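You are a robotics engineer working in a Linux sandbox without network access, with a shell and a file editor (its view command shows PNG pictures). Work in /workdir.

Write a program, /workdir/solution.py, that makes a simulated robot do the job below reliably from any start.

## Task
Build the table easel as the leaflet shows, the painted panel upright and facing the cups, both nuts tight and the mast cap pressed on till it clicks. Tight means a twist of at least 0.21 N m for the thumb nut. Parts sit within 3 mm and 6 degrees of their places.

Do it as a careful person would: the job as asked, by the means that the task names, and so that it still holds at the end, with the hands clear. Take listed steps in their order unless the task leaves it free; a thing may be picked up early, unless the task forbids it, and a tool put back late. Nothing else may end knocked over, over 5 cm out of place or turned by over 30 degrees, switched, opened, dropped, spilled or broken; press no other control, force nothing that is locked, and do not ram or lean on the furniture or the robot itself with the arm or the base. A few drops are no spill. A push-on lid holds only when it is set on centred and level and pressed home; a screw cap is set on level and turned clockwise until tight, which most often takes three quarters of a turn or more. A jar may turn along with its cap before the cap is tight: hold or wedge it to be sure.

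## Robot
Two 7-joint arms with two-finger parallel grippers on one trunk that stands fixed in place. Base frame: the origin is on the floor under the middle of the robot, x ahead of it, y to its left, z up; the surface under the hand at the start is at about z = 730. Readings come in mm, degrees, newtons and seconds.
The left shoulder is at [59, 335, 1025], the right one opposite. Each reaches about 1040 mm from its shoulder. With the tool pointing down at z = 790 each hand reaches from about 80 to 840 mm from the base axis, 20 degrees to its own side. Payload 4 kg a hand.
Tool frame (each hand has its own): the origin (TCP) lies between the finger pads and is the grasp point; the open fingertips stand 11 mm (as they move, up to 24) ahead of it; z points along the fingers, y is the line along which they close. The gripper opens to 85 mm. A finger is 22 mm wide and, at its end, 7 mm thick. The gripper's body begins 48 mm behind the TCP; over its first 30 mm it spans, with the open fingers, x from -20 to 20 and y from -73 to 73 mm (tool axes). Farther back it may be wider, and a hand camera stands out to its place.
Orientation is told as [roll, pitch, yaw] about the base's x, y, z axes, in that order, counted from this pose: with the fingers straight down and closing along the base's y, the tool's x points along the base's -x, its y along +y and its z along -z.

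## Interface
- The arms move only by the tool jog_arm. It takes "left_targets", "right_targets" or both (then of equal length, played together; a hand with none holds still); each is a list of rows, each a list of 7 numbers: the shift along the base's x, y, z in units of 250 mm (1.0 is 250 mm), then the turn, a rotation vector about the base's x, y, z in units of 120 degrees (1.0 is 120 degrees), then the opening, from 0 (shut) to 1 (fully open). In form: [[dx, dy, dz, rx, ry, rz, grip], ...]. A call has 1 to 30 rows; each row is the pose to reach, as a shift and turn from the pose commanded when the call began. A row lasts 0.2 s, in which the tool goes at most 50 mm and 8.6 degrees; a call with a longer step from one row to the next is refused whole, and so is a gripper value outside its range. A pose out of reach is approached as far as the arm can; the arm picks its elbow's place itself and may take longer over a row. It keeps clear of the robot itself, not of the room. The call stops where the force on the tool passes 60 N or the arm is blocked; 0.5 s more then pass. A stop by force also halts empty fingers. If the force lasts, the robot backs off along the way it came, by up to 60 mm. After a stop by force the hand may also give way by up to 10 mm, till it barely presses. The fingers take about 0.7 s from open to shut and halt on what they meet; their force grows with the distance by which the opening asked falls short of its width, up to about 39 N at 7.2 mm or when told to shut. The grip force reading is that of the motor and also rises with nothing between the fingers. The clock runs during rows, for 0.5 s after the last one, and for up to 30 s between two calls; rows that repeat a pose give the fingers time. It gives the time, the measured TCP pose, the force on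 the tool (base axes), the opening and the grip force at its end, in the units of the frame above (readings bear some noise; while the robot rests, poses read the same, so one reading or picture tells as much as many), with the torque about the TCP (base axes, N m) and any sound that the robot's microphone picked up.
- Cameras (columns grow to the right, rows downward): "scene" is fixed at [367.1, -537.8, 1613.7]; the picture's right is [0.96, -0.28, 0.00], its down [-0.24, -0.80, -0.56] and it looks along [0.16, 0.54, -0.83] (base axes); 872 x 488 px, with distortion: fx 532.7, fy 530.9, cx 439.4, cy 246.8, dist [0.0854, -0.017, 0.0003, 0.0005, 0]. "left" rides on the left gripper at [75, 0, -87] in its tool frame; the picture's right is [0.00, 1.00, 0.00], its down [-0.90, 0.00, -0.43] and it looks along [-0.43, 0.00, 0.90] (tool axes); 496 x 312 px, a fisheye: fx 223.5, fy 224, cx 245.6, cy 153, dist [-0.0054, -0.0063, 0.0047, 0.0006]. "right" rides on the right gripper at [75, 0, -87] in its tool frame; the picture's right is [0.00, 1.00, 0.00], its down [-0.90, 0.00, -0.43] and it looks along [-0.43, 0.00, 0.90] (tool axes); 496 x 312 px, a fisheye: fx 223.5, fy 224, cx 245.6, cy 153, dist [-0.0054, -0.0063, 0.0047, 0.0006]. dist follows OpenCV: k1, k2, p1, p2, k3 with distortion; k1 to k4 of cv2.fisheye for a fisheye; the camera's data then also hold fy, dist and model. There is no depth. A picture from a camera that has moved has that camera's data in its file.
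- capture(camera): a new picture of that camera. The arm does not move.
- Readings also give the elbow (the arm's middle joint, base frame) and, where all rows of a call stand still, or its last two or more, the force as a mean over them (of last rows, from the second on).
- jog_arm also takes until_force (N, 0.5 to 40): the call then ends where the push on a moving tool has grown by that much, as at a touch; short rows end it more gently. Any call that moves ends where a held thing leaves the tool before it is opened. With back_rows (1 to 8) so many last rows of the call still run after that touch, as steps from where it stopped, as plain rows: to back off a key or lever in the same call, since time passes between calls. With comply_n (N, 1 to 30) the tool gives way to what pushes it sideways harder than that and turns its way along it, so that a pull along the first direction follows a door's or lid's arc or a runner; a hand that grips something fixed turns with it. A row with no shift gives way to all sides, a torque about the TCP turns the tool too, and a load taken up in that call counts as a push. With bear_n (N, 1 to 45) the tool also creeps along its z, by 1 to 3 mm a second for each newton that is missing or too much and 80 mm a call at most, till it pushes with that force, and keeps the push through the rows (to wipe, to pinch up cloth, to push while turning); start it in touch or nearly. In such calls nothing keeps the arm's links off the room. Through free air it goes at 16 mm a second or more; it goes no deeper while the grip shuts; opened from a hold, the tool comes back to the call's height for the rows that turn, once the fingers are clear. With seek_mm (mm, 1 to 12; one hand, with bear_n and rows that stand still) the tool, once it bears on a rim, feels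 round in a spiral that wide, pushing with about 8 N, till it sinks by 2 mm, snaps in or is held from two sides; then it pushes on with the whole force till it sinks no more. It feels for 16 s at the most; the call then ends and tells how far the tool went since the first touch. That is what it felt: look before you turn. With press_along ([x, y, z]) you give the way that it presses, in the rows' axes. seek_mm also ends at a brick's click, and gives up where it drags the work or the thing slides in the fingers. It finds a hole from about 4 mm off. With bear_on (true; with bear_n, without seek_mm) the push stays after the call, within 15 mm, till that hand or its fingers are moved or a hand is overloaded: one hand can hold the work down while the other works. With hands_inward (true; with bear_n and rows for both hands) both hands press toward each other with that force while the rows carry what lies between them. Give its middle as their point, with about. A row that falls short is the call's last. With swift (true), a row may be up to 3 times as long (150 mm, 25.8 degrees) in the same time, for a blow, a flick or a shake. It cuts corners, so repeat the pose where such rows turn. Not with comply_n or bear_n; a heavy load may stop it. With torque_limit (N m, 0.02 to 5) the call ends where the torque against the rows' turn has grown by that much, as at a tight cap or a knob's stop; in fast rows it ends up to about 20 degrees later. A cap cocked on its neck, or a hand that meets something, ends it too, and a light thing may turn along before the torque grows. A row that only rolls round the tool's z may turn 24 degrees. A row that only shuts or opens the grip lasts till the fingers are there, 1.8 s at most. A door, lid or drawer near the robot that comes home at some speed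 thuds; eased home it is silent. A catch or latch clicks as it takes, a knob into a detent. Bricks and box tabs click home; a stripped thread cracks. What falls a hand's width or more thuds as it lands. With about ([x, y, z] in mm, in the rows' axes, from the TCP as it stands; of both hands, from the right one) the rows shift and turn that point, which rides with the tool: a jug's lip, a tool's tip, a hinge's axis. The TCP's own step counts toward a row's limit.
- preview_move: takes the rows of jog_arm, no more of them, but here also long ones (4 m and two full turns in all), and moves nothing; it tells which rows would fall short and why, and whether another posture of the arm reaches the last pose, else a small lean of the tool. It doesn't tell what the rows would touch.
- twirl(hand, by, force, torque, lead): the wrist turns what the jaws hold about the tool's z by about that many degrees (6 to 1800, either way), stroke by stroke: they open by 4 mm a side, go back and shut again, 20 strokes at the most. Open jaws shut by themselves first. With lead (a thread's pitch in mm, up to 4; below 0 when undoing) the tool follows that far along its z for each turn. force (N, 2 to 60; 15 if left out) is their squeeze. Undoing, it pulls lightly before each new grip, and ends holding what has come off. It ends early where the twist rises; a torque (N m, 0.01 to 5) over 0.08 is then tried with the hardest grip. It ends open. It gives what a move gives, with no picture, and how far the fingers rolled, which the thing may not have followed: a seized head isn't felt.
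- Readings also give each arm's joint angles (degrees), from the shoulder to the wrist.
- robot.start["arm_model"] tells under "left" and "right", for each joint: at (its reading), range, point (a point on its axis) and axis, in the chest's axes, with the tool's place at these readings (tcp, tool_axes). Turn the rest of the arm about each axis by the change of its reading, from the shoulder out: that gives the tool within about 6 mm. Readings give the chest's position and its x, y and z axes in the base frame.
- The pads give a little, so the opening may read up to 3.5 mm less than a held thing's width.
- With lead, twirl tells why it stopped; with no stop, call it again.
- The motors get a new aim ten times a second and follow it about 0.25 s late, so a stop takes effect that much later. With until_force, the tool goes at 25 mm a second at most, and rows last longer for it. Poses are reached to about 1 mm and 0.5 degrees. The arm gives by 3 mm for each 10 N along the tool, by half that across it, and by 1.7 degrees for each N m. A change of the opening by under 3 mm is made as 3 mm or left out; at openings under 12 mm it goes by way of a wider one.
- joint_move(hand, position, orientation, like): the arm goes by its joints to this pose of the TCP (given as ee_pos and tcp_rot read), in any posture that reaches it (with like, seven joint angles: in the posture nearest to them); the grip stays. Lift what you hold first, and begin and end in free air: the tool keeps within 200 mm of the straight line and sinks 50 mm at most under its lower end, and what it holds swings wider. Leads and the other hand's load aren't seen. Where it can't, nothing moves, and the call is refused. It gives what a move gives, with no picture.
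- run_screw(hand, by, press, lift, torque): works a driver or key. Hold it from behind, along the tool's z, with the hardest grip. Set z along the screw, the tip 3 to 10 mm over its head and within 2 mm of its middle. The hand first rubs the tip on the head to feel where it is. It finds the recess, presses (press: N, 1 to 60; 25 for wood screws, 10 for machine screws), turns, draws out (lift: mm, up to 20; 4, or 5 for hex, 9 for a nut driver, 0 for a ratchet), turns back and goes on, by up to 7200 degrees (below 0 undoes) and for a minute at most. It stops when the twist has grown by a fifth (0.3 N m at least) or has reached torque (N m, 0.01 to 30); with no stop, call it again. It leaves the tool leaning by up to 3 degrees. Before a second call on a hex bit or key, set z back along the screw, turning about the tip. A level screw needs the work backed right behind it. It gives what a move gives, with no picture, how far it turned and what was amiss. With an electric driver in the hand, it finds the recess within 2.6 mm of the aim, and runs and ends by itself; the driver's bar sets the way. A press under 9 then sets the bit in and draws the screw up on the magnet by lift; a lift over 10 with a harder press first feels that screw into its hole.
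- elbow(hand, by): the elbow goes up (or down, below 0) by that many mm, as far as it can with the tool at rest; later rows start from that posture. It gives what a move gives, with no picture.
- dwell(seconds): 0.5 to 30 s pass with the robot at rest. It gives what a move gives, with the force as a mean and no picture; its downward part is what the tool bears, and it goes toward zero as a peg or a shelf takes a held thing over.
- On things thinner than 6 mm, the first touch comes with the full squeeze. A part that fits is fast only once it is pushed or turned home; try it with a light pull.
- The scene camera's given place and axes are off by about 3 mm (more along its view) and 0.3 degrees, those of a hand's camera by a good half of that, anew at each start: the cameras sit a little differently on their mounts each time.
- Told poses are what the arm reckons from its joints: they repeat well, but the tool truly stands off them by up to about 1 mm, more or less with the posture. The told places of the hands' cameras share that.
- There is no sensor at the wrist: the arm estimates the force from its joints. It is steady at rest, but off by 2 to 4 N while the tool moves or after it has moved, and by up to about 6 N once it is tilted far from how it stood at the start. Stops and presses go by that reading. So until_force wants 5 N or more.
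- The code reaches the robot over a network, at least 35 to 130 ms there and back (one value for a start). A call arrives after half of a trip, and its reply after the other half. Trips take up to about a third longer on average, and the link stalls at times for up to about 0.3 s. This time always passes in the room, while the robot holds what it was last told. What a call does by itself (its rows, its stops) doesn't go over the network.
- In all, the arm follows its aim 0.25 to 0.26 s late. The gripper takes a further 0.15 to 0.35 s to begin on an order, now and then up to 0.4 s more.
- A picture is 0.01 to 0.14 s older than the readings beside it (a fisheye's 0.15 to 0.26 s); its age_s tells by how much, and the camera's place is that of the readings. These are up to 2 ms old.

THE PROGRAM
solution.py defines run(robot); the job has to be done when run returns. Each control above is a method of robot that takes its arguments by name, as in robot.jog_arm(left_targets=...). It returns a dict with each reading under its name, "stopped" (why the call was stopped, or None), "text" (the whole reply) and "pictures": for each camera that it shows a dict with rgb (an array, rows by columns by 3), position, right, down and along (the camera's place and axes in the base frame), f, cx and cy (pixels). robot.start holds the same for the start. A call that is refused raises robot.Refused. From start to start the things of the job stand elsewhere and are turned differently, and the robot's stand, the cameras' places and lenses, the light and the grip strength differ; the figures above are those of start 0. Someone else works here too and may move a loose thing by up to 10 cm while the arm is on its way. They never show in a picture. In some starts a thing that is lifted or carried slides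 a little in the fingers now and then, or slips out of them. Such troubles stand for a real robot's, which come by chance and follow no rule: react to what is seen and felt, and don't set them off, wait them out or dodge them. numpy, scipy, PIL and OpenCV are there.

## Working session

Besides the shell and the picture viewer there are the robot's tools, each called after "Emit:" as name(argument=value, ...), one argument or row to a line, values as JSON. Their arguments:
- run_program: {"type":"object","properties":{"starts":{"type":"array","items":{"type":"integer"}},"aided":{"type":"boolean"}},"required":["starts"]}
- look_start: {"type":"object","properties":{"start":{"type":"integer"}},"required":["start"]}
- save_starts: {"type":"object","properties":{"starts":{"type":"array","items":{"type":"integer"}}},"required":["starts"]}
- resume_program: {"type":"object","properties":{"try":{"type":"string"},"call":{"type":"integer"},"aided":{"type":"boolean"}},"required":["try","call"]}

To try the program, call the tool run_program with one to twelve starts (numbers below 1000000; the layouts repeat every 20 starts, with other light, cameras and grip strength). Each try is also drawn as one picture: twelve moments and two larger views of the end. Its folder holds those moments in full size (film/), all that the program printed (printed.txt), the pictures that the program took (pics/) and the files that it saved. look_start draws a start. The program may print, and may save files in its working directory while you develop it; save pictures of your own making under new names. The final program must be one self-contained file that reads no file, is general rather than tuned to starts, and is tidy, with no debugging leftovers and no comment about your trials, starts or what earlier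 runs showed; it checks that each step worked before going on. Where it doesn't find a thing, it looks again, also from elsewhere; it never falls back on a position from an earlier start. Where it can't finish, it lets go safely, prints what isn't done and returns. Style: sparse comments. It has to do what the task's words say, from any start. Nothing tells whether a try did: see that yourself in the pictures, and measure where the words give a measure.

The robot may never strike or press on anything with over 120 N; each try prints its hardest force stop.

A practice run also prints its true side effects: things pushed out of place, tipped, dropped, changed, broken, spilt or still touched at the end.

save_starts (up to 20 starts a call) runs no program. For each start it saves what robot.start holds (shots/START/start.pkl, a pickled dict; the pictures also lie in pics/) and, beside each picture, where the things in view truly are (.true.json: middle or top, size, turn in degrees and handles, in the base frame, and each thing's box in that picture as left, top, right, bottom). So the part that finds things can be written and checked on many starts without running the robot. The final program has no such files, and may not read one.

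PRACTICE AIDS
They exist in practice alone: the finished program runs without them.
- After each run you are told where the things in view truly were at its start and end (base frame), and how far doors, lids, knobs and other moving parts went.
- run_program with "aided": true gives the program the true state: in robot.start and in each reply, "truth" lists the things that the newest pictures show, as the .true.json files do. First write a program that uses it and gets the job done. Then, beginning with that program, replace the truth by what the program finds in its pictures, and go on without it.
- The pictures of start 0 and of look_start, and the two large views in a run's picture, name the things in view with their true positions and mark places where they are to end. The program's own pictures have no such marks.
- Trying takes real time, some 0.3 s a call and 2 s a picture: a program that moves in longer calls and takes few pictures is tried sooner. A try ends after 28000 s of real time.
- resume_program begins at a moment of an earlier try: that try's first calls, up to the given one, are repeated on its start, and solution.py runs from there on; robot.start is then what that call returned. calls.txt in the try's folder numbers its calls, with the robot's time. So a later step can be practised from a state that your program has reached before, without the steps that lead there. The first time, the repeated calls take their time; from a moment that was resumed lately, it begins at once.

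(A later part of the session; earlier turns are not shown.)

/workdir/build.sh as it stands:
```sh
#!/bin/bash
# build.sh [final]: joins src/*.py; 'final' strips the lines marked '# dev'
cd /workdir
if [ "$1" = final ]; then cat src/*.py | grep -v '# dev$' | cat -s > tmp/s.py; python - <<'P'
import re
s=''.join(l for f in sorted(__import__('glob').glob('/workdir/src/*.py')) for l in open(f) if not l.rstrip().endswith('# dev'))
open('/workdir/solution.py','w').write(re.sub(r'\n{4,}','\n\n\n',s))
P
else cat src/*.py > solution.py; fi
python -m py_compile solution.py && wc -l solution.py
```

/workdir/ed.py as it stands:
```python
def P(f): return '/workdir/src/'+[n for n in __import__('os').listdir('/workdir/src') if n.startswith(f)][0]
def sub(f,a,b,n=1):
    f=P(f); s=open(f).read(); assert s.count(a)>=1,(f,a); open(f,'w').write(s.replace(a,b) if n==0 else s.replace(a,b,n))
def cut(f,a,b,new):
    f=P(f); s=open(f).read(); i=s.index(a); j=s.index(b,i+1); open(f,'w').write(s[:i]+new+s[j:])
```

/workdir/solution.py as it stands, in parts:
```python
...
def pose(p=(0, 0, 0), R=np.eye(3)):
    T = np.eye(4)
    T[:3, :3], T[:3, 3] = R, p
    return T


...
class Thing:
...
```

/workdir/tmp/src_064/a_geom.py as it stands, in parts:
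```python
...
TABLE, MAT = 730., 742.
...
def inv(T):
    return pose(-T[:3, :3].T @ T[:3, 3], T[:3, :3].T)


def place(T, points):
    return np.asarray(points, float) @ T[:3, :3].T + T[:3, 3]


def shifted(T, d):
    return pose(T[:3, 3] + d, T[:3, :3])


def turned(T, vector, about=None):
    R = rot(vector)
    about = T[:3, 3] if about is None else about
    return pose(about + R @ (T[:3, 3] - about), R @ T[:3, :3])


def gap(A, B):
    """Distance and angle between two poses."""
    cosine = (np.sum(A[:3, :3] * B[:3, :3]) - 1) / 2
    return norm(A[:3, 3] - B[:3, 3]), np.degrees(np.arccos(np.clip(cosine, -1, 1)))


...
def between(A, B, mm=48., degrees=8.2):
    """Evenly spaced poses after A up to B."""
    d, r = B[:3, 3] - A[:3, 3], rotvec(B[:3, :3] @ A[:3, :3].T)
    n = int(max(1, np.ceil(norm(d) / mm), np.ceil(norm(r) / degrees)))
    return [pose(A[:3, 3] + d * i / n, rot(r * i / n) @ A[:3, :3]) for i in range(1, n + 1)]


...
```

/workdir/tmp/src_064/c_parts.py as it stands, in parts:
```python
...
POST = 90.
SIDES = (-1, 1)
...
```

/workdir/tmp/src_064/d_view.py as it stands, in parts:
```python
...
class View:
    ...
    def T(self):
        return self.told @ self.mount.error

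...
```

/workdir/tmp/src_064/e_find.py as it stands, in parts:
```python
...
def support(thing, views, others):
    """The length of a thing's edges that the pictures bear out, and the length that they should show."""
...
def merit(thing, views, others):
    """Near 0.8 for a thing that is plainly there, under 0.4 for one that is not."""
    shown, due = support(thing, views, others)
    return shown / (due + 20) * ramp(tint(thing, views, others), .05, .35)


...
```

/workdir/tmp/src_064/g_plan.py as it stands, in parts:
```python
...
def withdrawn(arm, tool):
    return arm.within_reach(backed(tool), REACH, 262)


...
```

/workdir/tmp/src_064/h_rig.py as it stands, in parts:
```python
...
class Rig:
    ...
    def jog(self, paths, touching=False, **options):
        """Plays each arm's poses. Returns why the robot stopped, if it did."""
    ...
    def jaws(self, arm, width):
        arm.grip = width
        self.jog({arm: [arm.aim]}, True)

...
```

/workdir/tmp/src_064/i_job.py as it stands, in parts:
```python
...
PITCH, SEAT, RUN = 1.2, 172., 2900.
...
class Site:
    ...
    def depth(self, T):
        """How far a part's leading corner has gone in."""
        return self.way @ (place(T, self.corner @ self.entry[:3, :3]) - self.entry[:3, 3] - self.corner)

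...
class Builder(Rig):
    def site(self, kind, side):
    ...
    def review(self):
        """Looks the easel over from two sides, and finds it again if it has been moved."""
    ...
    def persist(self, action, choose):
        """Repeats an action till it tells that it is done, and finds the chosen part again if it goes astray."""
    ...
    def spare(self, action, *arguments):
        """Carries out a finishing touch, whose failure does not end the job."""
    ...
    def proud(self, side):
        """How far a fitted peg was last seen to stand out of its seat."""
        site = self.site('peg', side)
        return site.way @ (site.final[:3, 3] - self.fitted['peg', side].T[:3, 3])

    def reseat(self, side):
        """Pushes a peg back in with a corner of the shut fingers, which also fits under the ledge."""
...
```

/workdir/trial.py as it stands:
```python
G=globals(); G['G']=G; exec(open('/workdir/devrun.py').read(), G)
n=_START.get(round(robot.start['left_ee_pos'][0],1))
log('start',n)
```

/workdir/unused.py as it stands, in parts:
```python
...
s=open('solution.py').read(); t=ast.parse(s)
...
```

```bash
cd /workdir && for f in insert let_go shove present; do awk -v f="def $f\\\\(" '$0 ~ f {p=1; print; next} p && /^    def /{exit} p' src/i_job.py; done; bash lg.sh 064_start183 "home" 200 | head -20; grep -n "pegs\|shove\|reseat" $(ls -d */*064_start183* 2>/dev/null | head -1)/printed.txt | cut -c1-200 | head; cat lg.sh
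```

```text
    def insert(self, arm, step):
        """Brings the held part into its place. Where it catches, it is drawn back and tried a little to the side."""
        kind, site = step[0], self.approach(arm, step)
        for attempt, aside in enumerate(SEARCH[:5] if kind in (*CORNERS, 'peg') else SEARCH):
            aside = swing(Z, site.way) @ aside * (1.7 if kind in ('rail', 'washer') else 1)
            if kind == 'peg':
                # The picture leaves doubt only along the line of sight.
                aside = unit(cross(arm.at[:3, 1], site.way)) * (0, 1.5, -1.5, 3, -3)[attempt]
                self.bring(arm, site.before(3, aside))
                if all(self.probe(arm, site, depth, aside) for depth in (11, site.depth(site.handed) + 1)):
                    return
            elif kind == 'cup':
                self.bring(arm, site.before(4, aside + site.aside))
                path = [site.before(-depth, aside + shift) @ inv(arm.hold) for depth, shift in ((2, site.aside), (2, site.past), (4.5, site.past))]
                self.jog({arm: chain([arm.aim, *path], 1.5, 1.5)}, True, until_force=8)
                log('   cup', bool(self.reply['stopped']), 'left %.1f' % site.short(arm.thing), arm.force)  # dev
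                if site.short(arm.thing) < 1.5 or self.slide_home(arm, site, aside):
                    return
            elif kind in CORNERS:
                if self.angle_in(arm, step, aside):
                    site = self.site(*step)
                    if kind == 'ledge' and step not in self.redone:
                        self.lower_ledge(arm, site)
                    if self.slide_home(arm, site, 0.):
                        return
            else:
                bias = site.entry[:3, 0] * -1.2 * (kind == 'panel')
                self.bring(arm, site.before(3, aside + bias))
                goal = site.before(-3.5, aside + bias) @ inv(arm.hold)
                stopped = self.feel(arm, goal, 7, 1.5)
                if stopped and site.depth(arm.thing.T) < -2:
                    stopped = self.feel(arm, goal, 7, 1.5)
                caught = stopped or site.depth(arm.thing.T) < 1.9
                log('   caught %.1f' % site.depth(arm.thing.T), arm.force) if caught else None  # dev
                if (not caught or site.short(arm.thing) < 5.5) and self.slide_home(arm, site, aside):
                    return
            self.draw_out(arm, site)
            if kind == 'panel':
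                self.retreat(arm, step)
                site = self.approach(arm, step)
            elif attempt % 3 == 1 or kind in (*CORNERS, 'peg', 'upright'):
                site = self.sight(arm, step, [], kind == 'upright')
        raise Misfit

    def let_go(self, arm, site=None):
        thing, arm.thing = arm.thing, None
        thing.views = []
        self.jaws(arm, arm.plan.gapes[1])
        if site and site.kind == 'peg':
            self.shove(arm, thing, site)
        self.jog({arm: between(arm.aim, withdrawn(arm, arm.aim))})

    def shove(self, arm, peg, site):
        """Pushes a peg that has just been let go home with the shut fingers, and as much farther as the easel yields."""
        room, beyond = Room([peg]), GIVE[site.guides[0].kind]
        back = next(d for d in np.arange(0, 40, .5) if room.admits(hand_balls(3), [shifted(arm.aim, -site.way * d)], .5))
        touch = shifted(arm.aim, -site.way * back)
        self.move(arm, shifted(touch, -site.way * 6))
        self.jaws(arm, 3)
        self.push(arm, shifted(touch, site.way * (site.way @ (site.final[:3, 3] - peg.T[:3, 3]) + beyond)), 8, 2)
        log('   shoved', back, bool(self.reply['stopped']), gap(touch, arm.at), arm.force)  # dev
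        self.move(arm, shifted(arm.aim, -site.way * 10))

    def present(self, thing, view):
        """Whether a picture, with up to two more from elsewhere, shows a fitted part in its place."""
        views = [view]
        while merit(thing, views, self.things) < .25:
            view = len(views) < 3 and self.vantage(thing.middle, 120 + thing.shape.radius, views)
            if not view:
                return len(views) < 2
            views.append(view)
            self.follow_easel(views, [thing])
            self.note('again', [view], [thing], merit(thing, views, self.things))  # dev
        return True

   home False left 0.1 off [-0.1  0.1  0. ] [-1.   1.5  0.8] [-0.29 -0.4   0.38]
68 done #[16] upright m0.84 [ 0.3 -0.4 -0.1 -0.   0.1  0. ]
== ('upright', 1) t=68.0 cpu=33 mem=174
   unwound left [-50.  22. -39.  75.  14.  88. 132.] [-43.  20. -29.  75.   9.  88. 136.] 1.3s (0.509901951359283, 0.22360677504447465)
   unwound right [-14.  17.  15.  76.  -4.  87. 148.] [-42.  20. -27.  75.   9.  88. 137.] 2.7s (0.5830951894845359, 0.4125641963690778)
restage upright left w20 [ 0.  0. 80.] c6.0 (z[-0.  0. -1.] x[-1. -0.  0.] s448) (z[-0. -0. -1.] x[-1. -0.  0.] s638) [34 34]
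100 take #[17] upright m0.86 [-0.   0.1 -0.  -0.   0.1  0. ]
   grip 20.0 20 [ 0.17  0.36 -0.06  0.01  0.1  -0.13] [-0.53  0.16  0.14]
112 stage #[19] upright m0.78
119 inspect #[20] upright m0.87
plan ('upright', 1) right w20 [ 0.  0. 80.] c5.9 (z[-0.7 -0.  -0.7] x[-0.7 -0.   0.7] s561) (z[ 0.7  0.  -0.7] x[-0.7 -0.  -0.7] s641) [34 34]
128 take #[21] upright m0.87 [ 0.8 -0.1 -0.1  0.  -2.   0.1]
   grip 20.0 20 [ 0.18 -0.23 -0.1  -0.   -0.19 -0.14] [ 0.08 -0.23 -0.2 ]
139 sight #[23] upright m0.69 base m0.81 hold [-0.1 -0.1  0.5  0.  -0.3 -0. ] site [ 0.5  0.2  0.1  0.  -0.   0.1]
141 sight #[24] upright m0.69 base m0.83 hold [ 0.1  0.  -0.2 -0.   0.2  0. ] site [ 0.2 -0.2  0.   0.  -0.  -0. ]
   home False left 0.9 off [-0.   0.4  0. ] [-0.4 -0.3  2.8] [ 0.02 -0.02 -0.1 ]
148 done #[25] upright m0.88 [ 0.9  0.5 -0.   0.   0.  -0.2]
== ('peg', -1) t=148.5 cpu=57 mem=174
plan ('peg', -1) left w15.2 [  0.   0. -12.] c14.4 (z[ 0.3  0.  -1. ] x[-1.  -0.  -0.3] s465) (z[ 0.3  0.5 -0.8] x[-1.   0.1 -0.2] s585) [29. 29.]
158 take #[26] peg m0.65 [ 0.   0.2 -0.  -0.   0.  -0.2]
#!/bin/bash
# lg.sh RUN [from-pattern]: compact log
awk -v p="${2:-==}" 'index($0,p){on=1} on' runs/$1/log.txt | grep -v 'every row is in reach' | cut -c1-${3:-230}
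```

```bash
cd /workdir && grep -n "redone" src/*.py && cat > e104.py <<'EOF'
from ed import sub
sub('i', """        if gap(self.base.T, poses[0])[0] < 2 or sum(support(part, views, self.things)[0] for part in parts) < before + .06 * due + 10:
""", """        after = sum(support(part, views, self.things)[0] for part in parts)
        if abs(self.base.T[2, 3] - MAT - 26) < 3 or after < before + .06 * due + 10:
""")
sub('i', """            if not stopped or given > 2:
                break
        return False
""", """            if not stopped or given > 2:
                break
        entered = site.depth(arm.thing.T) - given
        if site.guides[0].kind == 'upright' and entered <= 17:
            self.swivel(site.guides[0], max(given, 0))
        return entered > 17

    def swivel(self, post, given):
        \"\"\"An easel that is pushed at one post turns about the far end of its base, and springs back a little.\"\"\"
        side = np.sign(place(inv(self.base.T), post.middle)[1])
        pivot = place(self.base.T, [0, -side * 120, 0])
        for part in (self.base, *self.fitted.values()):
            part.T = turned(part.T, Z * -side * np.degrees(.75 * given / (120 + POST)), pivot)
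""")
sub('i', """        arm.grip, total, stops = 38, 0., 0
""", """        arm.grip, stops = 38, 0
""")
sub('i', """            total, stops = total + went, stops + 1 if stopped and went < 100 else 0
            sink = min(PITCH * went / 360, nut.T[2, 3] - post.T[2, 3] - SEAT)
            nut.T, first = shifted(nut.T, -Z * sink), shifted(first, -Z * sink)
            self.jaws(arm, 38)
""", """            empty = arm.opening < 20
            self.jaws(arm, 38)
            if empty:
                self.jog({arm: between(arm.aim, withdrawn(arm, arm.aim))})
                self.review()
                return False
            nut.run, stops = nut.run + went, stops + 1 if stopped and went < 100 else 0
            sink = min(PITCH * went / 360, nut.T[2, 3] - post.T[2, 3] - SEAT)
            nut.T, first = shifted(nut.T, -Z * sink), shifted(first, -Z * sink)
""")
sub('i', "            if total > RUN or stops > (1 if total > .7 * RUN else 5):", "            if nut.run > RUN or stops > (1 if nut.run > .7 * RUN else 5):")
sub('i', "[nut], total)  # dev", "[nut], nut.run)  # dev")
sub('d', "        self.views, self.checked, self.fallen = [], False, False\n", "        self.views, self.checked, self.fallen, self.run = [], False, False, 0.\n")
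sub('i', """        if view and min(merit(self.fitted['peg', side], [view], self.things) for side in SIDES) < .12:
            self.redone.add(('ledge', 0))
""", """        loosened = max(map(self.proud, SIDES)) > 4.5 and self.lifts < 2
        if view and (loosened or min(merit(self.fitted['peg', side], [view], self.things) for side in SIDES) < .12):
            self.redone.add(('ledge', 0))
            self.lifts += 1
""")
sub('i', "If that has cost it a peg, it is lifted off again.", "If that has worked a peg out, it is lifted off again.")
sub('i', "or self.proud(side) > 5:", "or self.proud(side) > 3.5:")
sub('i', """        if step[0] == 'nut':
            self.persist(lambda nut""", """        for side in SIDES if step[0] == 'ledge' else ():
            if self.proud(side) > 2.5:
                self.spare(self.reseat, side, 20)
        if step[0] == 'nut':
            self.persist(lambda nut""")
sub('i', "    def reseat(self, side):", "    def reseat(self, side, margin=6):")
sub('i', "max(14, self.proud(side) + 6)", "max(14, self.proud(side) + margin)")
EOF
python e104.py; grep -h "   turn " runs/06[04]_start*/log.txt | awk '{print $NF}' | sort -n | awk '{a[int($1)]++} END{for(k in a) print k, a[k]}' | sort -n
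```

```text
src/h_rig.py:31:        self.heard, self.redone = '', set()
src/i_job.py:487:                    if kind == 'ledge' and step not in self.redone:
src/i_job.py:727:                self.redone.discard(('ledge', 0))
src/i_job.py:738:            self.redone.add(('ledge', 0))
src/i_job.py:772:        if openness(cup, views) < 0 or step not in self.redone and gap(cup.T, self.site(*step).final)[0] > 2.2:
src/i_job.py:774:            self.redone.add(step)
0 2
26 4
27 285
28 112
```

```bash
cd /workdir && python - <<'EOF'
from ed import sub
sub('h', "self.heard, self.redone = '', set()", "self.heard, self.redone, self.lifts = '', set(), 0")
EOF
./build.sh final && python unused.py && python -c "import solution" && grep -nE "log\(|note\(|open\(|trial|# dev|SKIP" solution.py; wc solution.py; python - <<'EOF'
import numpy as np, solution as s
class B(s.Builder):
    def __init__(self): pass
b=B(); b.base=s.Thing('base', s.pose((600,0,760)))
b.fitted={('upright',k): s.Thing('upright', s.pose((600,k*90,760))) for k in (-1,1)}
b.swivel(b.fitted['upright',1], 10.)
print([t.T[:3,3].round(1) for t in b.fitted.values()])
b.swivel(b.fitted['upright',-1], 0)
print([t.T[:3,3].round(1) for t in b.fitted.values()])
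EOF
grep -h " pegs #" runs/0{58,59,60,64}_start*/log.txt | sed 's/.*\] \[/[/' | tr -d '[]' | awk '{m=$1>$2?$1:$2; if (m>2) print}' ; grep -A16 "def probe" solution.py
```

```text
2825 solution.py
never used __len__
never used __getitem__
attrs set()
undefined set()
longest 148
463:            colours = np.log(self.sample(self.rgb, uv)[0] + 8.)
464:            colours = colours[colours[:, 1] > np.log(50)]
470:        return greys[-1] if greys else np.log([190.] * 3)
474:        r, g, b = np.moveaxis(np.log(rgb + np.float32(8)) - self.grey.astype(np.float32), -1, 0)
861:        light = np.log(view.sample(view.image, uv)[..., 0].reshape(24, 4, -1).mean(1) + 150)
879:            light = np.log(view.sample(view.image, uv)[..., 0] + 10).reshape(len(rays), 12, -1)
  2825  18699 144443 solution.py
[array([601.1, -90. , 760. ]), array([607.5,  89.9, 760. ])]
[array([601.1, -90. , 760. ]), array([607.5,  89.9, 760. ])]
5.8160926599129725, 6.088898372934624
    def probe(self, arm, site, depth, aside):
        """Pushes a peg so far into its hole. The loose easel yields before much is felt, so a picture has to tell if it went."""
        for force in (6, 8, 9):
            stopped = self.feel(arm, site.before(-depth, aside) @ inv(arm.hold), force, 2)
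            view = self.look(arm)
            given = self.yielded(site, view, min(depth, 14))
            if site.depth(arm.thing.T) - given > depth - (7 if site.guides[0].kind == 'rail' else 4):
                return True
            if not stopped or given > 2:
                break
        entered = site.depth(arm.thing.T) - given
        if site.guides[0].kind == 'upright' and entered <= 17:
            self.swivel(site.guides[0], max(given, 0))
        return entered > 17

    def swivel(self, post, given):
        """An easel that is pushed at one post turns about the far end of its base, and springs back a little."""
```

Emit:
run_program(
  starts=[188,189,190,191,192,193,194,195,196,197,198,199],
)

```text
start 188: the program ran to its end; ended at 1252 s after 648 calls; force stops 0; side effects: none; picture: runs/065_start188/film.png
truly, at the start (base frame, mm): easel upright middle [502.0, 190.0, 752.0], turned -90.0 degrees; thick washer middle [365.0, -185.0, 752.0], turned -90.0 degrees; white water cup middle [529.0, -286.0, 759.0], turned -130.0 degrees; easel upright middle [502.0, 246.0, 752.0], turned -90.0 degrees; thick washer middle [365.0, -235.0, 752.0], turned -90.0 degrees; white water cup middle [641.0, 8.0, 759.0], turned -177.0 degrees; dark peg middle [453.0, -175.0, 750.0], turned -90.0 degrees; dark peg middle [453.0, -227.0, 750.0], turned -90.0 degrees; dark peg middle [437.0, -279.0, 750.0], turned -90.0 degrees; grooved ledge middle [361.0, -45.0, 757.0], turned 95.0 degrees; easel cross rail middle [429.0, 324.0, 753.0], turned -6.0 degrees; short mast middle [412.0, 377.0, 749.0], turned -90.0 degrees; painted panel middle [598.0, -295.0, 817.0], turned -90.0 degrees; panel clamp middle [507.0, 442.0, 747.0],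 turned 61.0 degrees; thumb nut middle [480.0, -349.0, 749.0], turned 179.0 degrees; thumb nut middle [489.0, -416.0, 749.0], turned 137.0 degrees
truly, at the end (base frame, mm): easel upright middle [560.0, -85.0, 850.0], turned -92.0 degrees; thick washer middle [560.0, -85.0, 938.0], turned -97.0 degrees; white water cup middle [481.0, 41.0, 777.0], turned -115.0 degrees; easel upright middle [560.0, 95.0, 850.0], turned -93.0 degrees; thick washer middle [560.0, 95.0, 938.0], turned -85.0 degrees; white water cup middle [481.0, -30.0, 777.0], turned -177.0 degrees; dark peg middle [567.0, 5.0, 927.0], turned -89.0 degrees; grooved ledge middle [553.0, 5.0, 818.0], turned -90.0 degrees; easel cross rail middle [559.0, 5.0, 925.0], turned -90.0 degrees; short mast middle [560.0, 5.0, 958.0], turned -90.0 degrees; painted panel middle [537.0, 6.0, 888.0], turned -90.0 degrees; panel clamp middle [548.0, 5.0, 964.0], turned -90.0 degrees; thumb nut middle [560.0, -85.0, 947.0], turned 163.0 degrees; thumb nut middle [560.0, 95.0, 947.0], turned 150.0 degrees; mast cap middle [561.0, 5.0, 1003.0], turned 129.0 degrees

start 189: the program ran to its end; ended at 1291 s after 647 calls; force stops 0; side effects: none; picture: runs/065_start189/film.png
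truly, at the start (base frame, mm): easel upright middle [602.0, 340.0, 752.0], turned -90.0 degrees; thick washer middle [465.0, -35.0, 752.0], turned -90.0 degrees; white water cup middle [619.0, -314.0, 749.0], turned -5.0 degrees; easel upright middle [602.0, 396.0, 752.0], turned -90.0 degrees; thick washer middle [465.0, -85.0, 752.0], turned -90.0 degrees; white water cup middle [780.0, 41.0, 752.0], turned -86.0 degrees; dark peg middle [553.0, -25.0, 750.0], turned -90.0 degrees; dark peg middle [553.0, -77.0, 750.0], turned -90.0 degrees; dark peg middle [537.0, -129.0, 750.0], turned -90.0 degrees; grooved ledge middle [475.0, 155.0, 757.0], turned -90.0 degrees; easel cross rail middle [590.0, 460.0, 753.0], turned 0.0 degrees; short mast middle [512.0, 527.0, 749.0], turned -90.0 degrees; painted panel middle [698.0, -145.0, 817.0], turned -90.0 degrees; panel clamp middle [602.0, 583.0, 747.0], turned -24.0 degrees; thumb nut middle [541.0, -269.0, 749.0], turned 71.0 degrees; thumb nut middle [506.0, -189.0, 749.0], turned -64.0 degrees
truly, at the end (base frame, mm): easel upright middle [660.0, 65.0, 850.0], turned -92.0 degrees; white water cup middle [580.0, 191.0, 777.0], turned 100.0 degrees; easel upright middle [660.0, 245.0, 850.0], turned -93.0 degrees; thick washer middle [660.0, 245.0, 938.0], turned -88.0 degrees; white water cup middle [580.0, 119.0, 777.0], turned -101.0 degrees; grooved ledge middle [653.0, 155.0, 818.0], turned -90.0 degrees; easel cross rail middle [660.0, 155.0, 925.0], turned -90.0 degrees; short mast middle [660.0, 155.0, 958.0], turned -90.0 degrees; painted panel middle [637.0, 155.0, 888.0], turned -90.0 degrees; panel clamp middle [648.0, 155.0, 964.0], turned -90.0 degrees; thumb nut middle [660.0, 245.0, 947.0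], turned 99.0 degrees; mast cap middle [661.0, 155.0, 1003.0], turned 8.0 degrees

start 190: the program ran to its end; ended at 1428 s after 713 calls; force stops 0; side effects: none; picture: runs/065_start190/film.png
truly, at the start (base frame, mm): easel upright middle [452.0, 340.0, 752.0], turned -90.0 degrees; thick washer middle [315.0, -35.0, 752.0], turned -90.0 degrees; white water cup middle [479.0, -314.0, 749.0], turned -2.0 degrees; easel upright middle [452.0, 396.0, 752.0], turned -90.0 degrees; thick washer middle [315.0, -85.0, 752.0], turned -90.0 degrees; white water cup middle [625.0, -173.0, 752.0], turned 134.0 degrees; dark peg middle [403.0, -25.0, 750.0], turned -90.0 degrees; dark peg middle [403.0, -77.0, 750.0], turned -90.0 degrees; dark peg middle [387.0, -129.0, 750.0], turned -90.0 degrees; grooved ledge middle [294.0, 279.0, 757.0], turned -88.0 degrees; easel cross rail middle [440.0, 460.0, 753.0], turned 0.0 degrees; short mast middle [362.0, 527.0, 749.0], turned -90.0 degrees; painted panel middle [549.0, -145.0, 817.0], turned -90.0 degrees; panel clamp middle [449.0, 601.0, 744.0], turned -85.0 degrees; thumb nut middle [392.0, -273.0, 749.0], turned 102.0 degrees; thumb nut middle [462.0, -199.0, 749.0], turned -75.0 degrees
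truly, at the end (base frame, mm): easel upright middle [511.0, 66.0, 850.0], turned -92.0 degrees; white water cup middle [431.0, 191.0, 777.0], turned 135.0 degrees; easel upright middle [511.0, 246.0, 850.0], turned -93.0 degrees; thick washer middle [510.0, 245.0, 938.0], turned -83.0 degrees; white water cup middle [432.0, 120.0, 777.0], turned -179.0 degrees; dark peg middle [516.0, 155.0, 927.0], turned -90.0 degrees; grooved ledge middle [504.0, 156.0, 818.0], turned -90.0 degrees; easel cross rail middle [510.0, 155.0, 925.0], turned -90.0 degrees; short mast middle [511.0, 155.0, 958.0], turned -90.0 degrees; painted panel middle [488.0, 156.0, 888.0], turned -90.0 degrees; panel clamp middle [499.0, 156.0, 965.0], turned -90.0 degrees; thumb nut middle [511.0, 66.0, 947.0], turned 107.0 degrees; thumb nut middle [511.0, 246.0, 947.0], turned -99.0 degrees; mast cap middle [512.0, 155.0, 1003.0], turned 74.0 degrees

start 191: the program ran to its end; ended at 1230 s after 632 calls; force stops 0; side effects: none; picture: runs/065_start191/film.png
truly, at the start (base frame, mm): easel upright middle [502.0, 190.0, 752.0], turned -90.0 degrees; thick washer middle [365.0, -185.0, 752.0], turned -90.0 degrees; white water cup middle [365.0, -318.0, 759.0], turned -75.0 degrees; easel upright middle [502.0, 246.0, 752.0], turned -90.0 degrees; thick washer middle [365.0, -235.0, 752.0], turned -90.0 degrees; white water cup middle [639.0, -165.0, 759.0], turned 152.0 degrees; dark peg middle [453.0, -175.0, 750.0], turned -90.0 degrees; dark peg middle [453.0, -227.0, 750.0], turned -90.0 degrees; dark peg middle [437.0, -279.0, 750.0], turned -90.0 degrees; grooved ledge middle [375.0, 5.0, 757.0], turned -90.0 degrees; easel cross rail middle [402.0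, 457.0, 743.0], turned 177.0 degrees; short mast middle [412.0, 377.0, 749.0], turned -90.0 degrees; painted panel middle [599.0, -295.0, 817.0], turned -90.0 degrees; panel clamp middle [620.0, 347.0, 749.0], turned -39.0 degrees; thumb nut middle [316.0, -135.0, 742.0], turned -93.0 degrees; thumb nut middle [500.0, -439.0, 744.0], turned 178.0 degrees
truly, at the end (base frame, mm): easel upright middle [562.0, -84.0, 850.0], turned -92.0 degrees; thick washer middle [563.0, -85.0, 938.0], turned -97.0 degrees; white water cup middle [482.0, -32.0, 777.0], turned -59.0 degrees; easel upright middle [561.0, 95.0, 850.0], turned -92.0 degrees; thick washer middle [561.0, 95.0, 938.0], turned -84.0 degrees; white water cup middle [481.0, 40.0, 777.0], turned 154.0 degrees; dark peg middle [568.0, 5.0, 927.0], turned -89.0 degrees; grooved ledge middle [554.0, 5.0, 818.0], turned -89.0 degrees; easel cross rail middle [561.0, 5.0, 925.0], turned 91.0 degrees; short mast middle [562.0, 5.0, 958.0], turned -90.0 degrees; painted panel middle [539.0, 6.0, 888.0], turned -90.0 degrees; panel clamp middle [550.0, 6.0, 964.0], turned -90.0 degrees; thumb nut middle [562.0, -84.0, 947.0], turned 172.0 degrees; thumb nut middle [561.0, 95.0, 947.0], turned -133.0 degrees; mast cap middle [563.0, 5.0, 1003.0], turned -59.0 degrees

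start 192: the program ran to its end; ended at 1206 s after 614 calls; force stops 0; side effects: none; picture: runs/065_start192/film.png
truly, at the start (base frame, mm): easel upright middle [502.0, 240.0, 752.0], turned -90.0 degrees; thick washer middle [365.0, -135.0, 752.0], turned -90.0 degrees; white water cup middle [480.0, -338.0, 759.0], turned 59.0 degrees; easel upright middle [502.0, 296.0, 752.0], turned -90.0 degrees; thick washer middle [365.0, -185.0, 752.0], turned -90.0 degrees; white water cup middle [654.0, -212.0, 759.0], turned -149.0 degrees; dark peg middle [453.0, -125.0, 750.0], turned -90.0 degrees; dark peg middle [453.0, -177.0, 750.0], turned -90.0 degrees; dark peg middle [437.0, -229.0, 750.0], turned -90.0 degrees; grooved ledge middle [325.0, 79.0, 757.0], turned 80.0 degrees; easel cross rail middle [490.0, 360.0, 753.0], turned 0.0 degrees; short mast middle [412.0, 427.0, 749.0], turned -90.0 degrees; painted panel middle [599.0, -245.0, 817.0], turned -90.0 degrees; panel clamp middle [518.0, 427.0, 753.0], turned -90.0 degrees; thumb nut middle [418.0, -52.0, 749.0], turned -5.0 degrees; thumb nut middle [501.0, -234.0, 749.0], turned 148.0 degrees
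truly, at the end (base frame, mm): easel upright middle [564.0, -35.0, 850.0], turned -92.0 degrees; white water cup middle [482.0, 90.0, 777.0], turned 60.0 degrees; easel upright middle [562.0, 145.0, 850.0], turned -92.0 degrees; thick washer middle [561.0, 145.0, 938.0], turned -81.0 degrees; white water cup middle [483.0, 18.0, 777.0], turned -163.0 degrees; grooved ledge middle [556.0, 55.0, 818.0], turned -89.0 degrees; easel cross rail middle [562.0, 54.0, 925.0], turned -89.0 degrees; short mast middle [563.0, 54.0, 958.0], turned -89.0 degrees; painted panel middle [541.0, 55.0, 888.0], turned -89.0 degrees; panel clamp middle [551.0, 54.0, 964.0], turned -89.0 degrees; thumb nut middle [564.0, -35.0, 947.0], turned -17.0 degrees; thumb nut middle [562.0, 145.0, 947.0], turned 150.0 degrees; mast cap middle [564.0, 54.0, 1003.0], turned -112.0 degrees

start 193: the program ran to its end; ended at 1296 s after 696 calls; force stops 0; side effects: none; picture: runs/065_start193/film.png
truly, at the start (base frame, mm): easel upright middle [602.0, 290.0, 752.0], turned -90.0 degrees; thick washer middle [465.0, -85.0, 752.0], turned -90.0 degrees; white water cup middle [570.0, -321.0, 759.0], turned 31.0 degrees; easel upright middle [602.0, 346.0, 752.0], turned -90.0 degrees; thick washer middle [465.0, -135.0, 752.0], turned -90.0 degrees; white water cup middle [688.0, -85.0, 759.0], turned 178.0 degrees; dark peg middle [553.0, -75.0, 750.0], turned -90.0 degrees; dark peg middle [553.0, -127.0, 750.0], turned -90.0 degrees; dark peg middle [537.0, -179.0, 750.0], turned -90.0 degrees; grooved ledge middle [480.0, 139.0, 757.0], turned 97.0 degrees; easel cross rail middle [658.0, 432.0, 753.0], turned 4.0 degrees; short mast middle [512.0, 477.0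, 749.0], turned -90.0 degrees; painted panel middle [698.0, -195.0, 817.0], turned -90.0 degrees; panel clamp middle [706.0, 536.0, 744.0], turned 176.0 degrees; thumb nut middle [507.0, -311.0, 749.0], turned 72.0 degrees; thumb nut middle [428.0, -267.0, 749.0], turned 116.0 degrees
truly, at the end (base frame, mm): easel upright middle [661.0, 15.0, 850.0], turned -92.0 degrees; white water cup middle [581.0, 140.0, 777.0], turned 61.0 degrees; easel upright middle [661.0, 195.0, 850.0], turned -93.0 degrees; thick washer middle [661.0, 195.0, 938.0], turned -83.0 degrees; white water cup middle [581.0, 68.0, 777.0], turned -166.0 degrees; grooved ledge middle [654.0, 105.0, 818.0], turned -90.0 degrees; easel cross rail middle [660.0, 106.0, 925.0], turned -90.0 degrees; short mast middle [661.0, 106.0, 958.0], turned -90.0 degrees; painted panel middle [638.0, 106.0, 888.0], turned -90.0 degrees; panel clamp middle [649.0, 106.0, 964.0], turned -90.0 degrees; thumb nut middle [661.0, 195.0, 947.0], turned 169.0 degrees; mast cap middle [662.0, 106.0, 1003.0], turned 107.0 degrees

start 194: the program ran to its end; ended at 996 s after 496 calls; force stops 0; side effects: easel panel on the floor; picture: runs/065_start194/film.png
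truly, at the start (base frame, mm): easel upright middle [652.0, 190.0, 752.0], turned -90.0 degrees; thick washer middle [515.0, -185.0, 752.0], turned -90.0 degrees; white water cup middle [608.0, -441.0, 753.0], turned 86.0 degrees; easel upright middle [652.0, 246.0, 752.0], turned -90.0 degrees; thick washer middle [515.0, -235.0, 752.0], turned -90.0 degrees; white water cup middle [842.0, -274.0, 747.0], turned 164.0 degrees; dark peg middle [603.0, -175.0, 750.0], turned -90.0 degrees; dark peg middle [603.0, -227.0, 750.0], turned -90.0 degrees; dark peg middle [587.0, -279.0, 750.0], turned -90.0 degrees; grooved ledge middle [485.0, 17.0, 757.0], turned -92.0 degrees; easel cross rail middle [544.0, 339.0, 753.0], turned 179.0 degrees; short mast middle [562.0, 377.0, 749.0], turned -90.0 degrees; painted panel middle [748.0, -295.0, 817.0], turned -90.0 degrees; panel clamp middle [761.0, 448.0, 743.0], turned -11.0 degrees; thumb nut middle [690.0, -270.0, 749.0], turned 146.0 degrees; thumb nut middle [466.0, -432.0, 740.0], turned 106.0 degrees
truly, at the end (base frame, mm): easel upright middle [674.0, -84.0, 850.0], turned -92.0 degrees; thick washer middle [673.0, -85.0, 938.0], turned -96.0 degrees; white water cup middle [608.0, -442.0, 753.0], turned 86.0 degrees; easel upright middle [673.0, 96.0, 850.0], turned -92.0 degrees; white water cup middle [842.0, -274.0, 747.0], turned 164.0 degrees; dark peg middle [678.0, 5.0, 926.0], turned -90.0 degrees; grooved ledge middle [666.0, 6.0, 818.0], turned -90.0 degrees; easel cross rail middle [673.0, 5.0, 925.0], turned 90.0 degrees; short mast middle [672.0, 5.0, 958.0], turned -90.0 degrees; painted panel middle [166.0, -470.0, 2.0], turned 22.0 degrees; panel clamp middle [761.0, 448.0, 743.0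], turned -11.0 degrees; thumb nut middle [674.0, -84.0, 947.0], turned 150.0 degrees; thumb nut middle [673.0, 96.0, 947.0], turned -128.0 degrees; mast cap middle [584.0, 281.0, 753.0], turned 7.0 degrees
Not done: the panel was not found; still to fit: panel, clamp, cap, cup

start 195: the program ran to its end; ended at 1315 s after 681 calls; force stops 0; side effects: none; picture: runs/065_start195/film.png
truly, at the start (base frame, mm): easel upright middle [552.0, 240.0, 752.0], turned -90.0 degrees; thick washer middle [415.0, -135.0, 752.0], turned -90.0 degrees; white water cup middle [524.0, -357.0, 759.0], turned 96.0 degrees; easel upright middle [552.0, 296.0, 752.0], turned -90.0 degrees; thick washer middle [415.0, -185.0, 752.0], turned -90.0 degrees; white water cup middle [606.0, -277.0, 759.0], turned -83.0 degrees; dark peg middle [503.0, -125.0, 750.0], turned -90.0 degrees; dark peg middle [503.0, -177.0, 750.0], turned -90.0 degrees; dark peg middle [487.0, -229.0, 750.0], turned -90.0 degrees; grooved ledge middle [425.0, 91.0, 757.0], turned -74.0 degrees; easel cross rail middle [540.0, 360.0, 753.0], turned 0.0 degrees; short mast middle [462.0, 427.0, 749.0], turned -90.0 degrees; painted panel middle [649.0, -245.0, 817.0], turned -90.0 degrees; panel clamp middle [549.0, 499.0, 745.0], turned 94.0 degrees; thumb nut middle [366.0, -357.0, 742.0], turned -107.0 degrees; thumb nut middle [457.0, -340.0, 749.0], turned 25.0 degrees
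truly, at the end (base frame, mm): easel upright middle [612.0, -35.0, 850.0], turned -91.0 degrees; thick washer middle [611.0, -35.0, 938.0], turned -79.0 degrees; white water cup middle [531.0, 90.0, 777.0], turned 111.0 degrees; easel upright middle [610.0, 145.0, 850.0], turned -91.0 degrees; thick washer middle [610.0, 145.0, 938.0], turned -85.0 degrees; white water cup middle [531.0, 18.0, 777.0], turned -68.0 degrees; grooved ledge middle [604.0, 55.0, 818.0], turned -89.0 degrees; easel cross rail middle [611.0, 55.0, 925.0], turned -89.0 degrees; short mast middle [611.0, 54.0, 958.0], turned -89.0 degrees; painted panel middle [588.0, 55.0, 888.0], turned -89.0 degrees; panel clamp middle [599.0, 55.0, 964.0], turned -89.0 degrees; thumb nut middle [610.0, 144.0, 947.0], turned -174.0 degrees; thumb nut middle [612.0, -35.0, 947.0], turned 35.0 degrees; mast cap middle [612.0, 54.0, 1003.0], turned -116.0 degrees

start 196: the program ran to its end; ended at 1464 s after 799 calls; force stops 0; side effects: none; picture: runs/065_start196/film.png
truly, at the start (base frame, mm): easel upright middle [652.0, 290.0, 752.0], turned -90.0 degrees; thick washer middle [515.0, -85.0, 752.0], turned -90.0 degrees; white water cup middle [569.0, -315.0, 759.0], turned 161.0 degrees; easel upright middle [652.0, 346.0, 752.0], turned -90.0 degrees; thick washer middle [515.0, -135.0, 752.0], turned -90.0 degrees; white water cup middle [845.0, -66.0, 749.0], turned -87.0 degrees; dark peg middle [603.0, -75.0, 750.0], turned -90.0 degrees; dark peg middle [603.0, -127.0, 750.0], turned -90.0 degrees; dark peg middle [587.0, -179.0, 750.0], turned -90.0 degrees; grooved ledge middle [498.0, 121.0, 757.0], turned -70.0 degrees; easel cross rail middle [640.0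, 410.0, 753.0], turned 0.0 degrees; short mast middle [562.0, 477.0, 749.0], turned -90.0 degrees; painted panel middle [749.0, -195.0, 817.0], turned -90.0 degrees; panel clamp middle [686.0, 491.0, 753.0], turned 83.0 degrees; thumb nut middle [500.0, -179.0, 749.0], turned 31.0 degrees; thumb nut middle [659.0, -238.0, 749.0], turned 131.0 degrees
truly, at the end (base frame, mm): easel upright middle [692.0, 16.0, 850.0], turned -93.0 degrees; white water cup middle [613.0, 142.0, 777.0], turned -169.0 degrees; easel upright middle [693.0, 196.0, 850.0], turned -93.0 degrees; thick washer middle [693.0, 196.0, 938.0], turned -92.0 degrees; white water cup middle [613.0, 70.0, 777.0], turned -63.0 degrees; dark peg middle [698.0, 105.0, 927.0], turned -92.0 degrees; grooved ledge middle [686.0, 106.0, 818.0], turned -90.0 degrees; easel cross rail middle [693.0, 105.0, 925.0], turned -90.0 degrees; short mast middle [693.0, 106.0, 958.0], turned -90.0 degrees; painted panel middle [669.0, 106.0, 888.0], turned -90.0 degrees; panel clamp middle [681.0, 106.0, 964.0], turned -90.0 degrees; thumb nut middle [693.0, 196.0, 947.0], turned 55.0 degrees; thumb nut middle [692.0, 16.0, 947.0], turned 129.0 degrees; mast cap middle [694.0, 106.0, 1003.0], turned -160.0 degrees

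start 197: the program ran to its end; ended at 1233 s after 615 calls; force stops 0; side effects: none; picture: runs/065_start197/film.png
truly, at the start (base frame, mm): easel upright middle [602.0, 290.0, 752.0], turned -90.0 degrees; thick washer middle [465.0, -85.0, 752.0], turned -90.0 degrees; white water cup middle [523.0, -246.0, 759.0], turned -15.0 degrees; easel upright middle [602.0, 346.0, 752.0], turned -90.0 degrees; thick washer middle [465.0, -135.0, 752.0], turned -90.0 degrees; white water cup middle [776.0, -224.0, 747.0], turned 142.0 degrees; dark peg middle [553.0, -75.0, 750.0], turned -90.0 degrees; dark peg middle [553.0, -127.0, 750.0], turned -90.0 degrees; dark peg middle [537.0, -179.0, 750.0], turned -90.0 degrees; grooved ledge middle [475.0, 105.0, 757.0], turned -90.0 degrees; easel cross rail middle [590.0, 410.0, 753.0], turned 0.0 degrees; short mast middle [512.0, 477.0, 749.0], turned -90.0 degrees; painted panel middle [698.0, -195.0, 817.0], turned -90.0 degrees; panel clamp middle [437.0, 533.0, 744.0], turned -96.0 degrees; thumb nut middle [454.0, -315.0, 749.0], turned -164.0 degrees; thumb nut middle [636.0, -142.0, 749.0], turned -121.0 degrees
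truly, at the end (base frame, mm): easel upright middle [660.0, 15.0, 850.0], turned -92.0 degrees; thick washer middle [660.0, 15.0, 938.0], turned -82.0 degrees; white water cup middle [580.0, 69.0, 777.0], turned -12.0 degrees; easel upright middle [660.0, 195.0, 850.0], turned -93.0 degrees; thick washer middle [660.0, 195.0, 938.0], turned -86.0 degrees; white water cup middle [580.0, 141.0, 777.0], turned 176.0 degrees; grooved ledge middle [653.0, 105.0, 818.0], turned -90.0 degrees; easel cross rail middle [659.0, 105.0, 925.0], turned -90.0 degrees; short mast middle [660.0, 105.0, 958.0], turned -90.0 degrees; painted panel middle [637.0, 104.0, 888.0], turned -90.0 degrees; panel clamp middle [648.0, 105.0, 965.0], turned -90.0 degrees; thumb nut middle [660.0, 195.0, 947.0], turned -178.0 degrees; thumb nut middle [660.0, 15.0, 947.0], turned -135.0 degrees; mast cap middle [661.0, 105.0, 1003.0], turned 152.0 degrees

start 198: the program ran to its end; ended at 1353 s after 662 calls; force stops 0; side effects: none; picture: runs/065_start198/film.png
truly, at the start (base frame, mm): easel upright middle [552.0, 290.0, 752.0], turned -90.0 degrees; thick washer middle [415.0, -85.0, 752.0], turned -90.0 degrees; white water cup middle [392.0, -306.0, 759.0], turned 121.0 degrees; easel upright middle [552.0, 346.0, 752.0], turned -90.0 degrees; thick washer middle [415.0, -135.0, 752.0], turned -90.0 degrees; white water cup middle [726.0, -149.0, 747.0], turned 36.0 degrees; dark peg middle [503.0, -75.0, 750.0], turned -90.0 degrees; dark peg middle [503.0, -127.0, 750.0], turned -90.0 degrees; dark peg middle [487.0, -179.0, 750.0], turned -90.0 degrees; grooved ledge middle [425.0, 105.0, 757.0], turned -90.0 degrees; easel cross rail middle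 [565.0, 407.0, 753.0], turned 9.0 degrees; short mast middle [462.0, 477.0, 749.0], turned -90.0 degrees; painted panel middle [648.0, -195.0, 817.0], turned -90.0 degrees; panel clamp middle [404.0, 375.0, 749.0], turned 76.0 degrees; thumb nut middle [366.0, -117.0, 742.0], turned -17.0 degrees; thumb nut middle [568.0, -221.0, 749.0], turned 94.0 degrees
truly, at the end (base frame, mm): easel upright middle [610.0, 15.0, 850.0], turned -92.0 degrees; thick washer middle [610.0, 15.0, 938.0], turned -79.0 degrees; white water cup middle [531.0, 141.0, 777.0], turned 136.0 degrees; easel upright middle [611.0, 195.0, 850.0], turned -92.0 degrees; white water cup middle [531.0, 69.0, 777.0], turned 54.0 degrees; dark peg middle [617.0, 104.0, 927.0], turned -91.0 degrees; grooved ledge middle [603.0, 105.0, 818.0], turned -90.0 degrees; easel cross rail middle [610.0, 105.0, 925.0], turned -90.0 degrees; short mast middle [610.0, 105.0, 958.0], turned -90.0 degrees; painted panel middle [587.0, 106.0, 888.0], turned -90.0 degrees; panel clamp middle [598.0, 105.0, 964.0], turned -90.0 degrees; thumb nut middle [611.0, 194.0, 947.0], turned -26.0 degrees; thumb nut middle [610.0, 16.0, 947.0], turned 103.0 degrees; mast cap middle [611.0, 105.0, 1003.0], turned 18.0 degrees

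start 199: the program ran to its end; ended at 1304 s after 638 calls; force stops 0; side effects: none; picture: runs/065_start199/film.png
truly, at the start (base frame, mm): easel upright middle [502.0, 340.0, 752.0], turned -90.0 degrees; thick washer middle [365.0, -35.0, 752.0], turned -90.0 degrees; white water cup middle [401.0, -260.0, 759.0], turned -88.0 degrees; easel upright middle [502.0, 396.0, 752.0], turned -90.0 degrees; thick washer middle [365.0, -85.0, 752.0], turned -90.0 degrees; white water cup middle [649.0, -12.0, 759.0], turned 177.0 degrees; dark peg middle [453.0, -25.0, 750.0], turned -90.0 degrees; dark peg middle [453.0, -77.0, 750.0], turned -90.0 degrees; dark peg middle [437.0, -129.0, 750.0], turned -90.0 degrees; grooved ledge middle [318.0, 146.0, 756.0], turned 81.0 degrees; easel cross rail middle [438.0, 458.0, 753.0], turned 2.0 degrees; short mast middle [412.0, 527.0, 749.0], turned -90.0 degrees; painted panel middle [598.0, -145.0, 817.0], turned -90.0 degrees; panel clamp middle [630.0, 574.0, 749.0], turned -50.0 degrees; thumb nut middle [536.0, -211.0, 749.0], turned 10.0 degrees; thumb nut middle [502.0, -287.0, 744.0], turned 180.0 degrees
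truly, at the end (base frame, mm): easel upright middle [559.0, 66.0, 850.0], turned -92.0 degrees; thick washer middle [559.0, 66.0, 938.0], turned -101.0 degrees; white water cup middle [480.0, 192.0, 777.0], turned -74.0 degrees; easel upright middle [560.0, 245.0, 850.0], turned -93.0 degrees; thick washer middle [560.0, 245.0, 938.0], turned -82.0 degrees; white water cup middle [479.0, 120.0, 777.0], turned -169.0 degrees; dark peg middle [565.0, 155.0, 927.0], turned -90.0 degrees; grooved ledge middle [553.0, 156.0, 818.0], turned -90.0 degrees; easel cross rail middle [559.0, 155.0, 925.0], turned -90.0 degrees; short mast middle [560.0, 155.0, 958.0], turned -90.0 degrees; painted panel middle [536.0, 156.0, 888.0], turned -90.0 degrees; panel clamp middle [548.0, 155.0, 964.0], turned -90.0 degrees; thumb nut middle [559.0, 66.0, 947.0], turned 1.0 degrees; thumb nut middle [560.0, 245.0, 947.0], turned -141.0 degrees; mast cap middle [561.0, 155.0, 1003.0], turned 67.0 degrees
```

```bash
cd /workdir && cp solution.py tmp/solution_065.py && cp -r src tmp/src_065 && K=3,2 C=6 S=250 python endv.py 065 188 189 190 191 192 193 195 196 197 198 199; cat endv.py; ls runs/065_start194 runs/065_start194/pics | tail -70 | tr '\n' ' '
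```

```text
# endv.py RUN starts.. : crops of the last hand pictures around the easel -> tmp/a.png
import sys,glob,os,json,cv2,numpy as np
OFF={0:(50,0),1:(0,0),2:(0,100),3:(-50,100),4:(-100,-100),5:(-50,0),6:(-50,0),12:(-50,0),7:(50,50),13:(50,50),17:(50,50),8:(-50,-50),11:(-50,-50),9:(50,100),10:(-100,100),14:(70,-50),15:(0,0),16:(70,50),18:(0,50),19:(-50,100)}
K=[int(k) for k in os.environ.get('K','2,1').split(',')]; S=int(os.environ.get('S',320)); C=int(os.environ.get('C',6))
ims=[]
for n in sys.argv[2:]:
    names=sorted(glob.glob('runs/%s_start%s/pics/*.png'%(sys.argv[1],n)),key=lambda s:int(os.path.basename(s).split('_')[0]))
    names=[x for x in names if 'scene' not in x]
    o=OFF[int(n)%20]; p=np.array([590+o[0],55+o[1],880.])
    for k in K:
        f=names[-k]; c=json.load(open(f[:-3]+'json')); im=cv2.imread(f)
        q=np.array([c[a] for a in('right','down','along')])@(p-c['position']); r=np.hypot(*q[:2]); uv=q[:2]/r*np.arctan2(r,q[2])*c['f']+[c['cx'],c['cy']]
        h=int(150*224/np.linalg.norm(q)); im=cv2.resize(cv2.getRectSubPix(im,(2*h,2*h),tuple(map(float,uv))),(S,S),interpolation=cv2.INTER_CUBIC)
        cv2.putText(im,n,(4,18),0,.6,(0,0,255),2); ims.append(im)
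while len(ims)%C: ims.append(ims[0]*0)
cv2.imwrite('tmp/a.png',np.vstack([np.hstack(ims[i:i+C]) for i in range(0,len(ims),C)]))
380_right.json 380_right.png 383_right.json 383_right.png 387_right.json 387_right.png 392_right.json 392_right.png 394_right.json 394_right.png 401_right.json 401_right.png 451_left.json 451_left.png 453_left.json 453_left.png 457_left.json 457_left.png 461_left.json 461_left.png 465_left.json 465_left.png 467_left.json 467_left.png 473_left.json 473_left.png 477_left.json 477_left.png 481_right.json 481_right.png 485_right.json 485_right.png 490_right.json 490_right.png 492_right.json 492_right.png 495_right.json 495_right.png 497_right.json 497_right.png 505_right.json 505_right.png 508_right.json 508_right.png 512_right.json 512_right.png 520_right.json 520_right.png 522_right.json 522_right.png 524_right.json 524_right.png 526_right.json 526_right.png 528_right.json 528_right.png 532_left.json 532_left.png 534_left.json 534_left.png 536_left.json 536_left.png 540_right.json 540_right.png 542_right.json 542_right.png 544_right.json 544_right.png 546_right.json 546_right.png 
```

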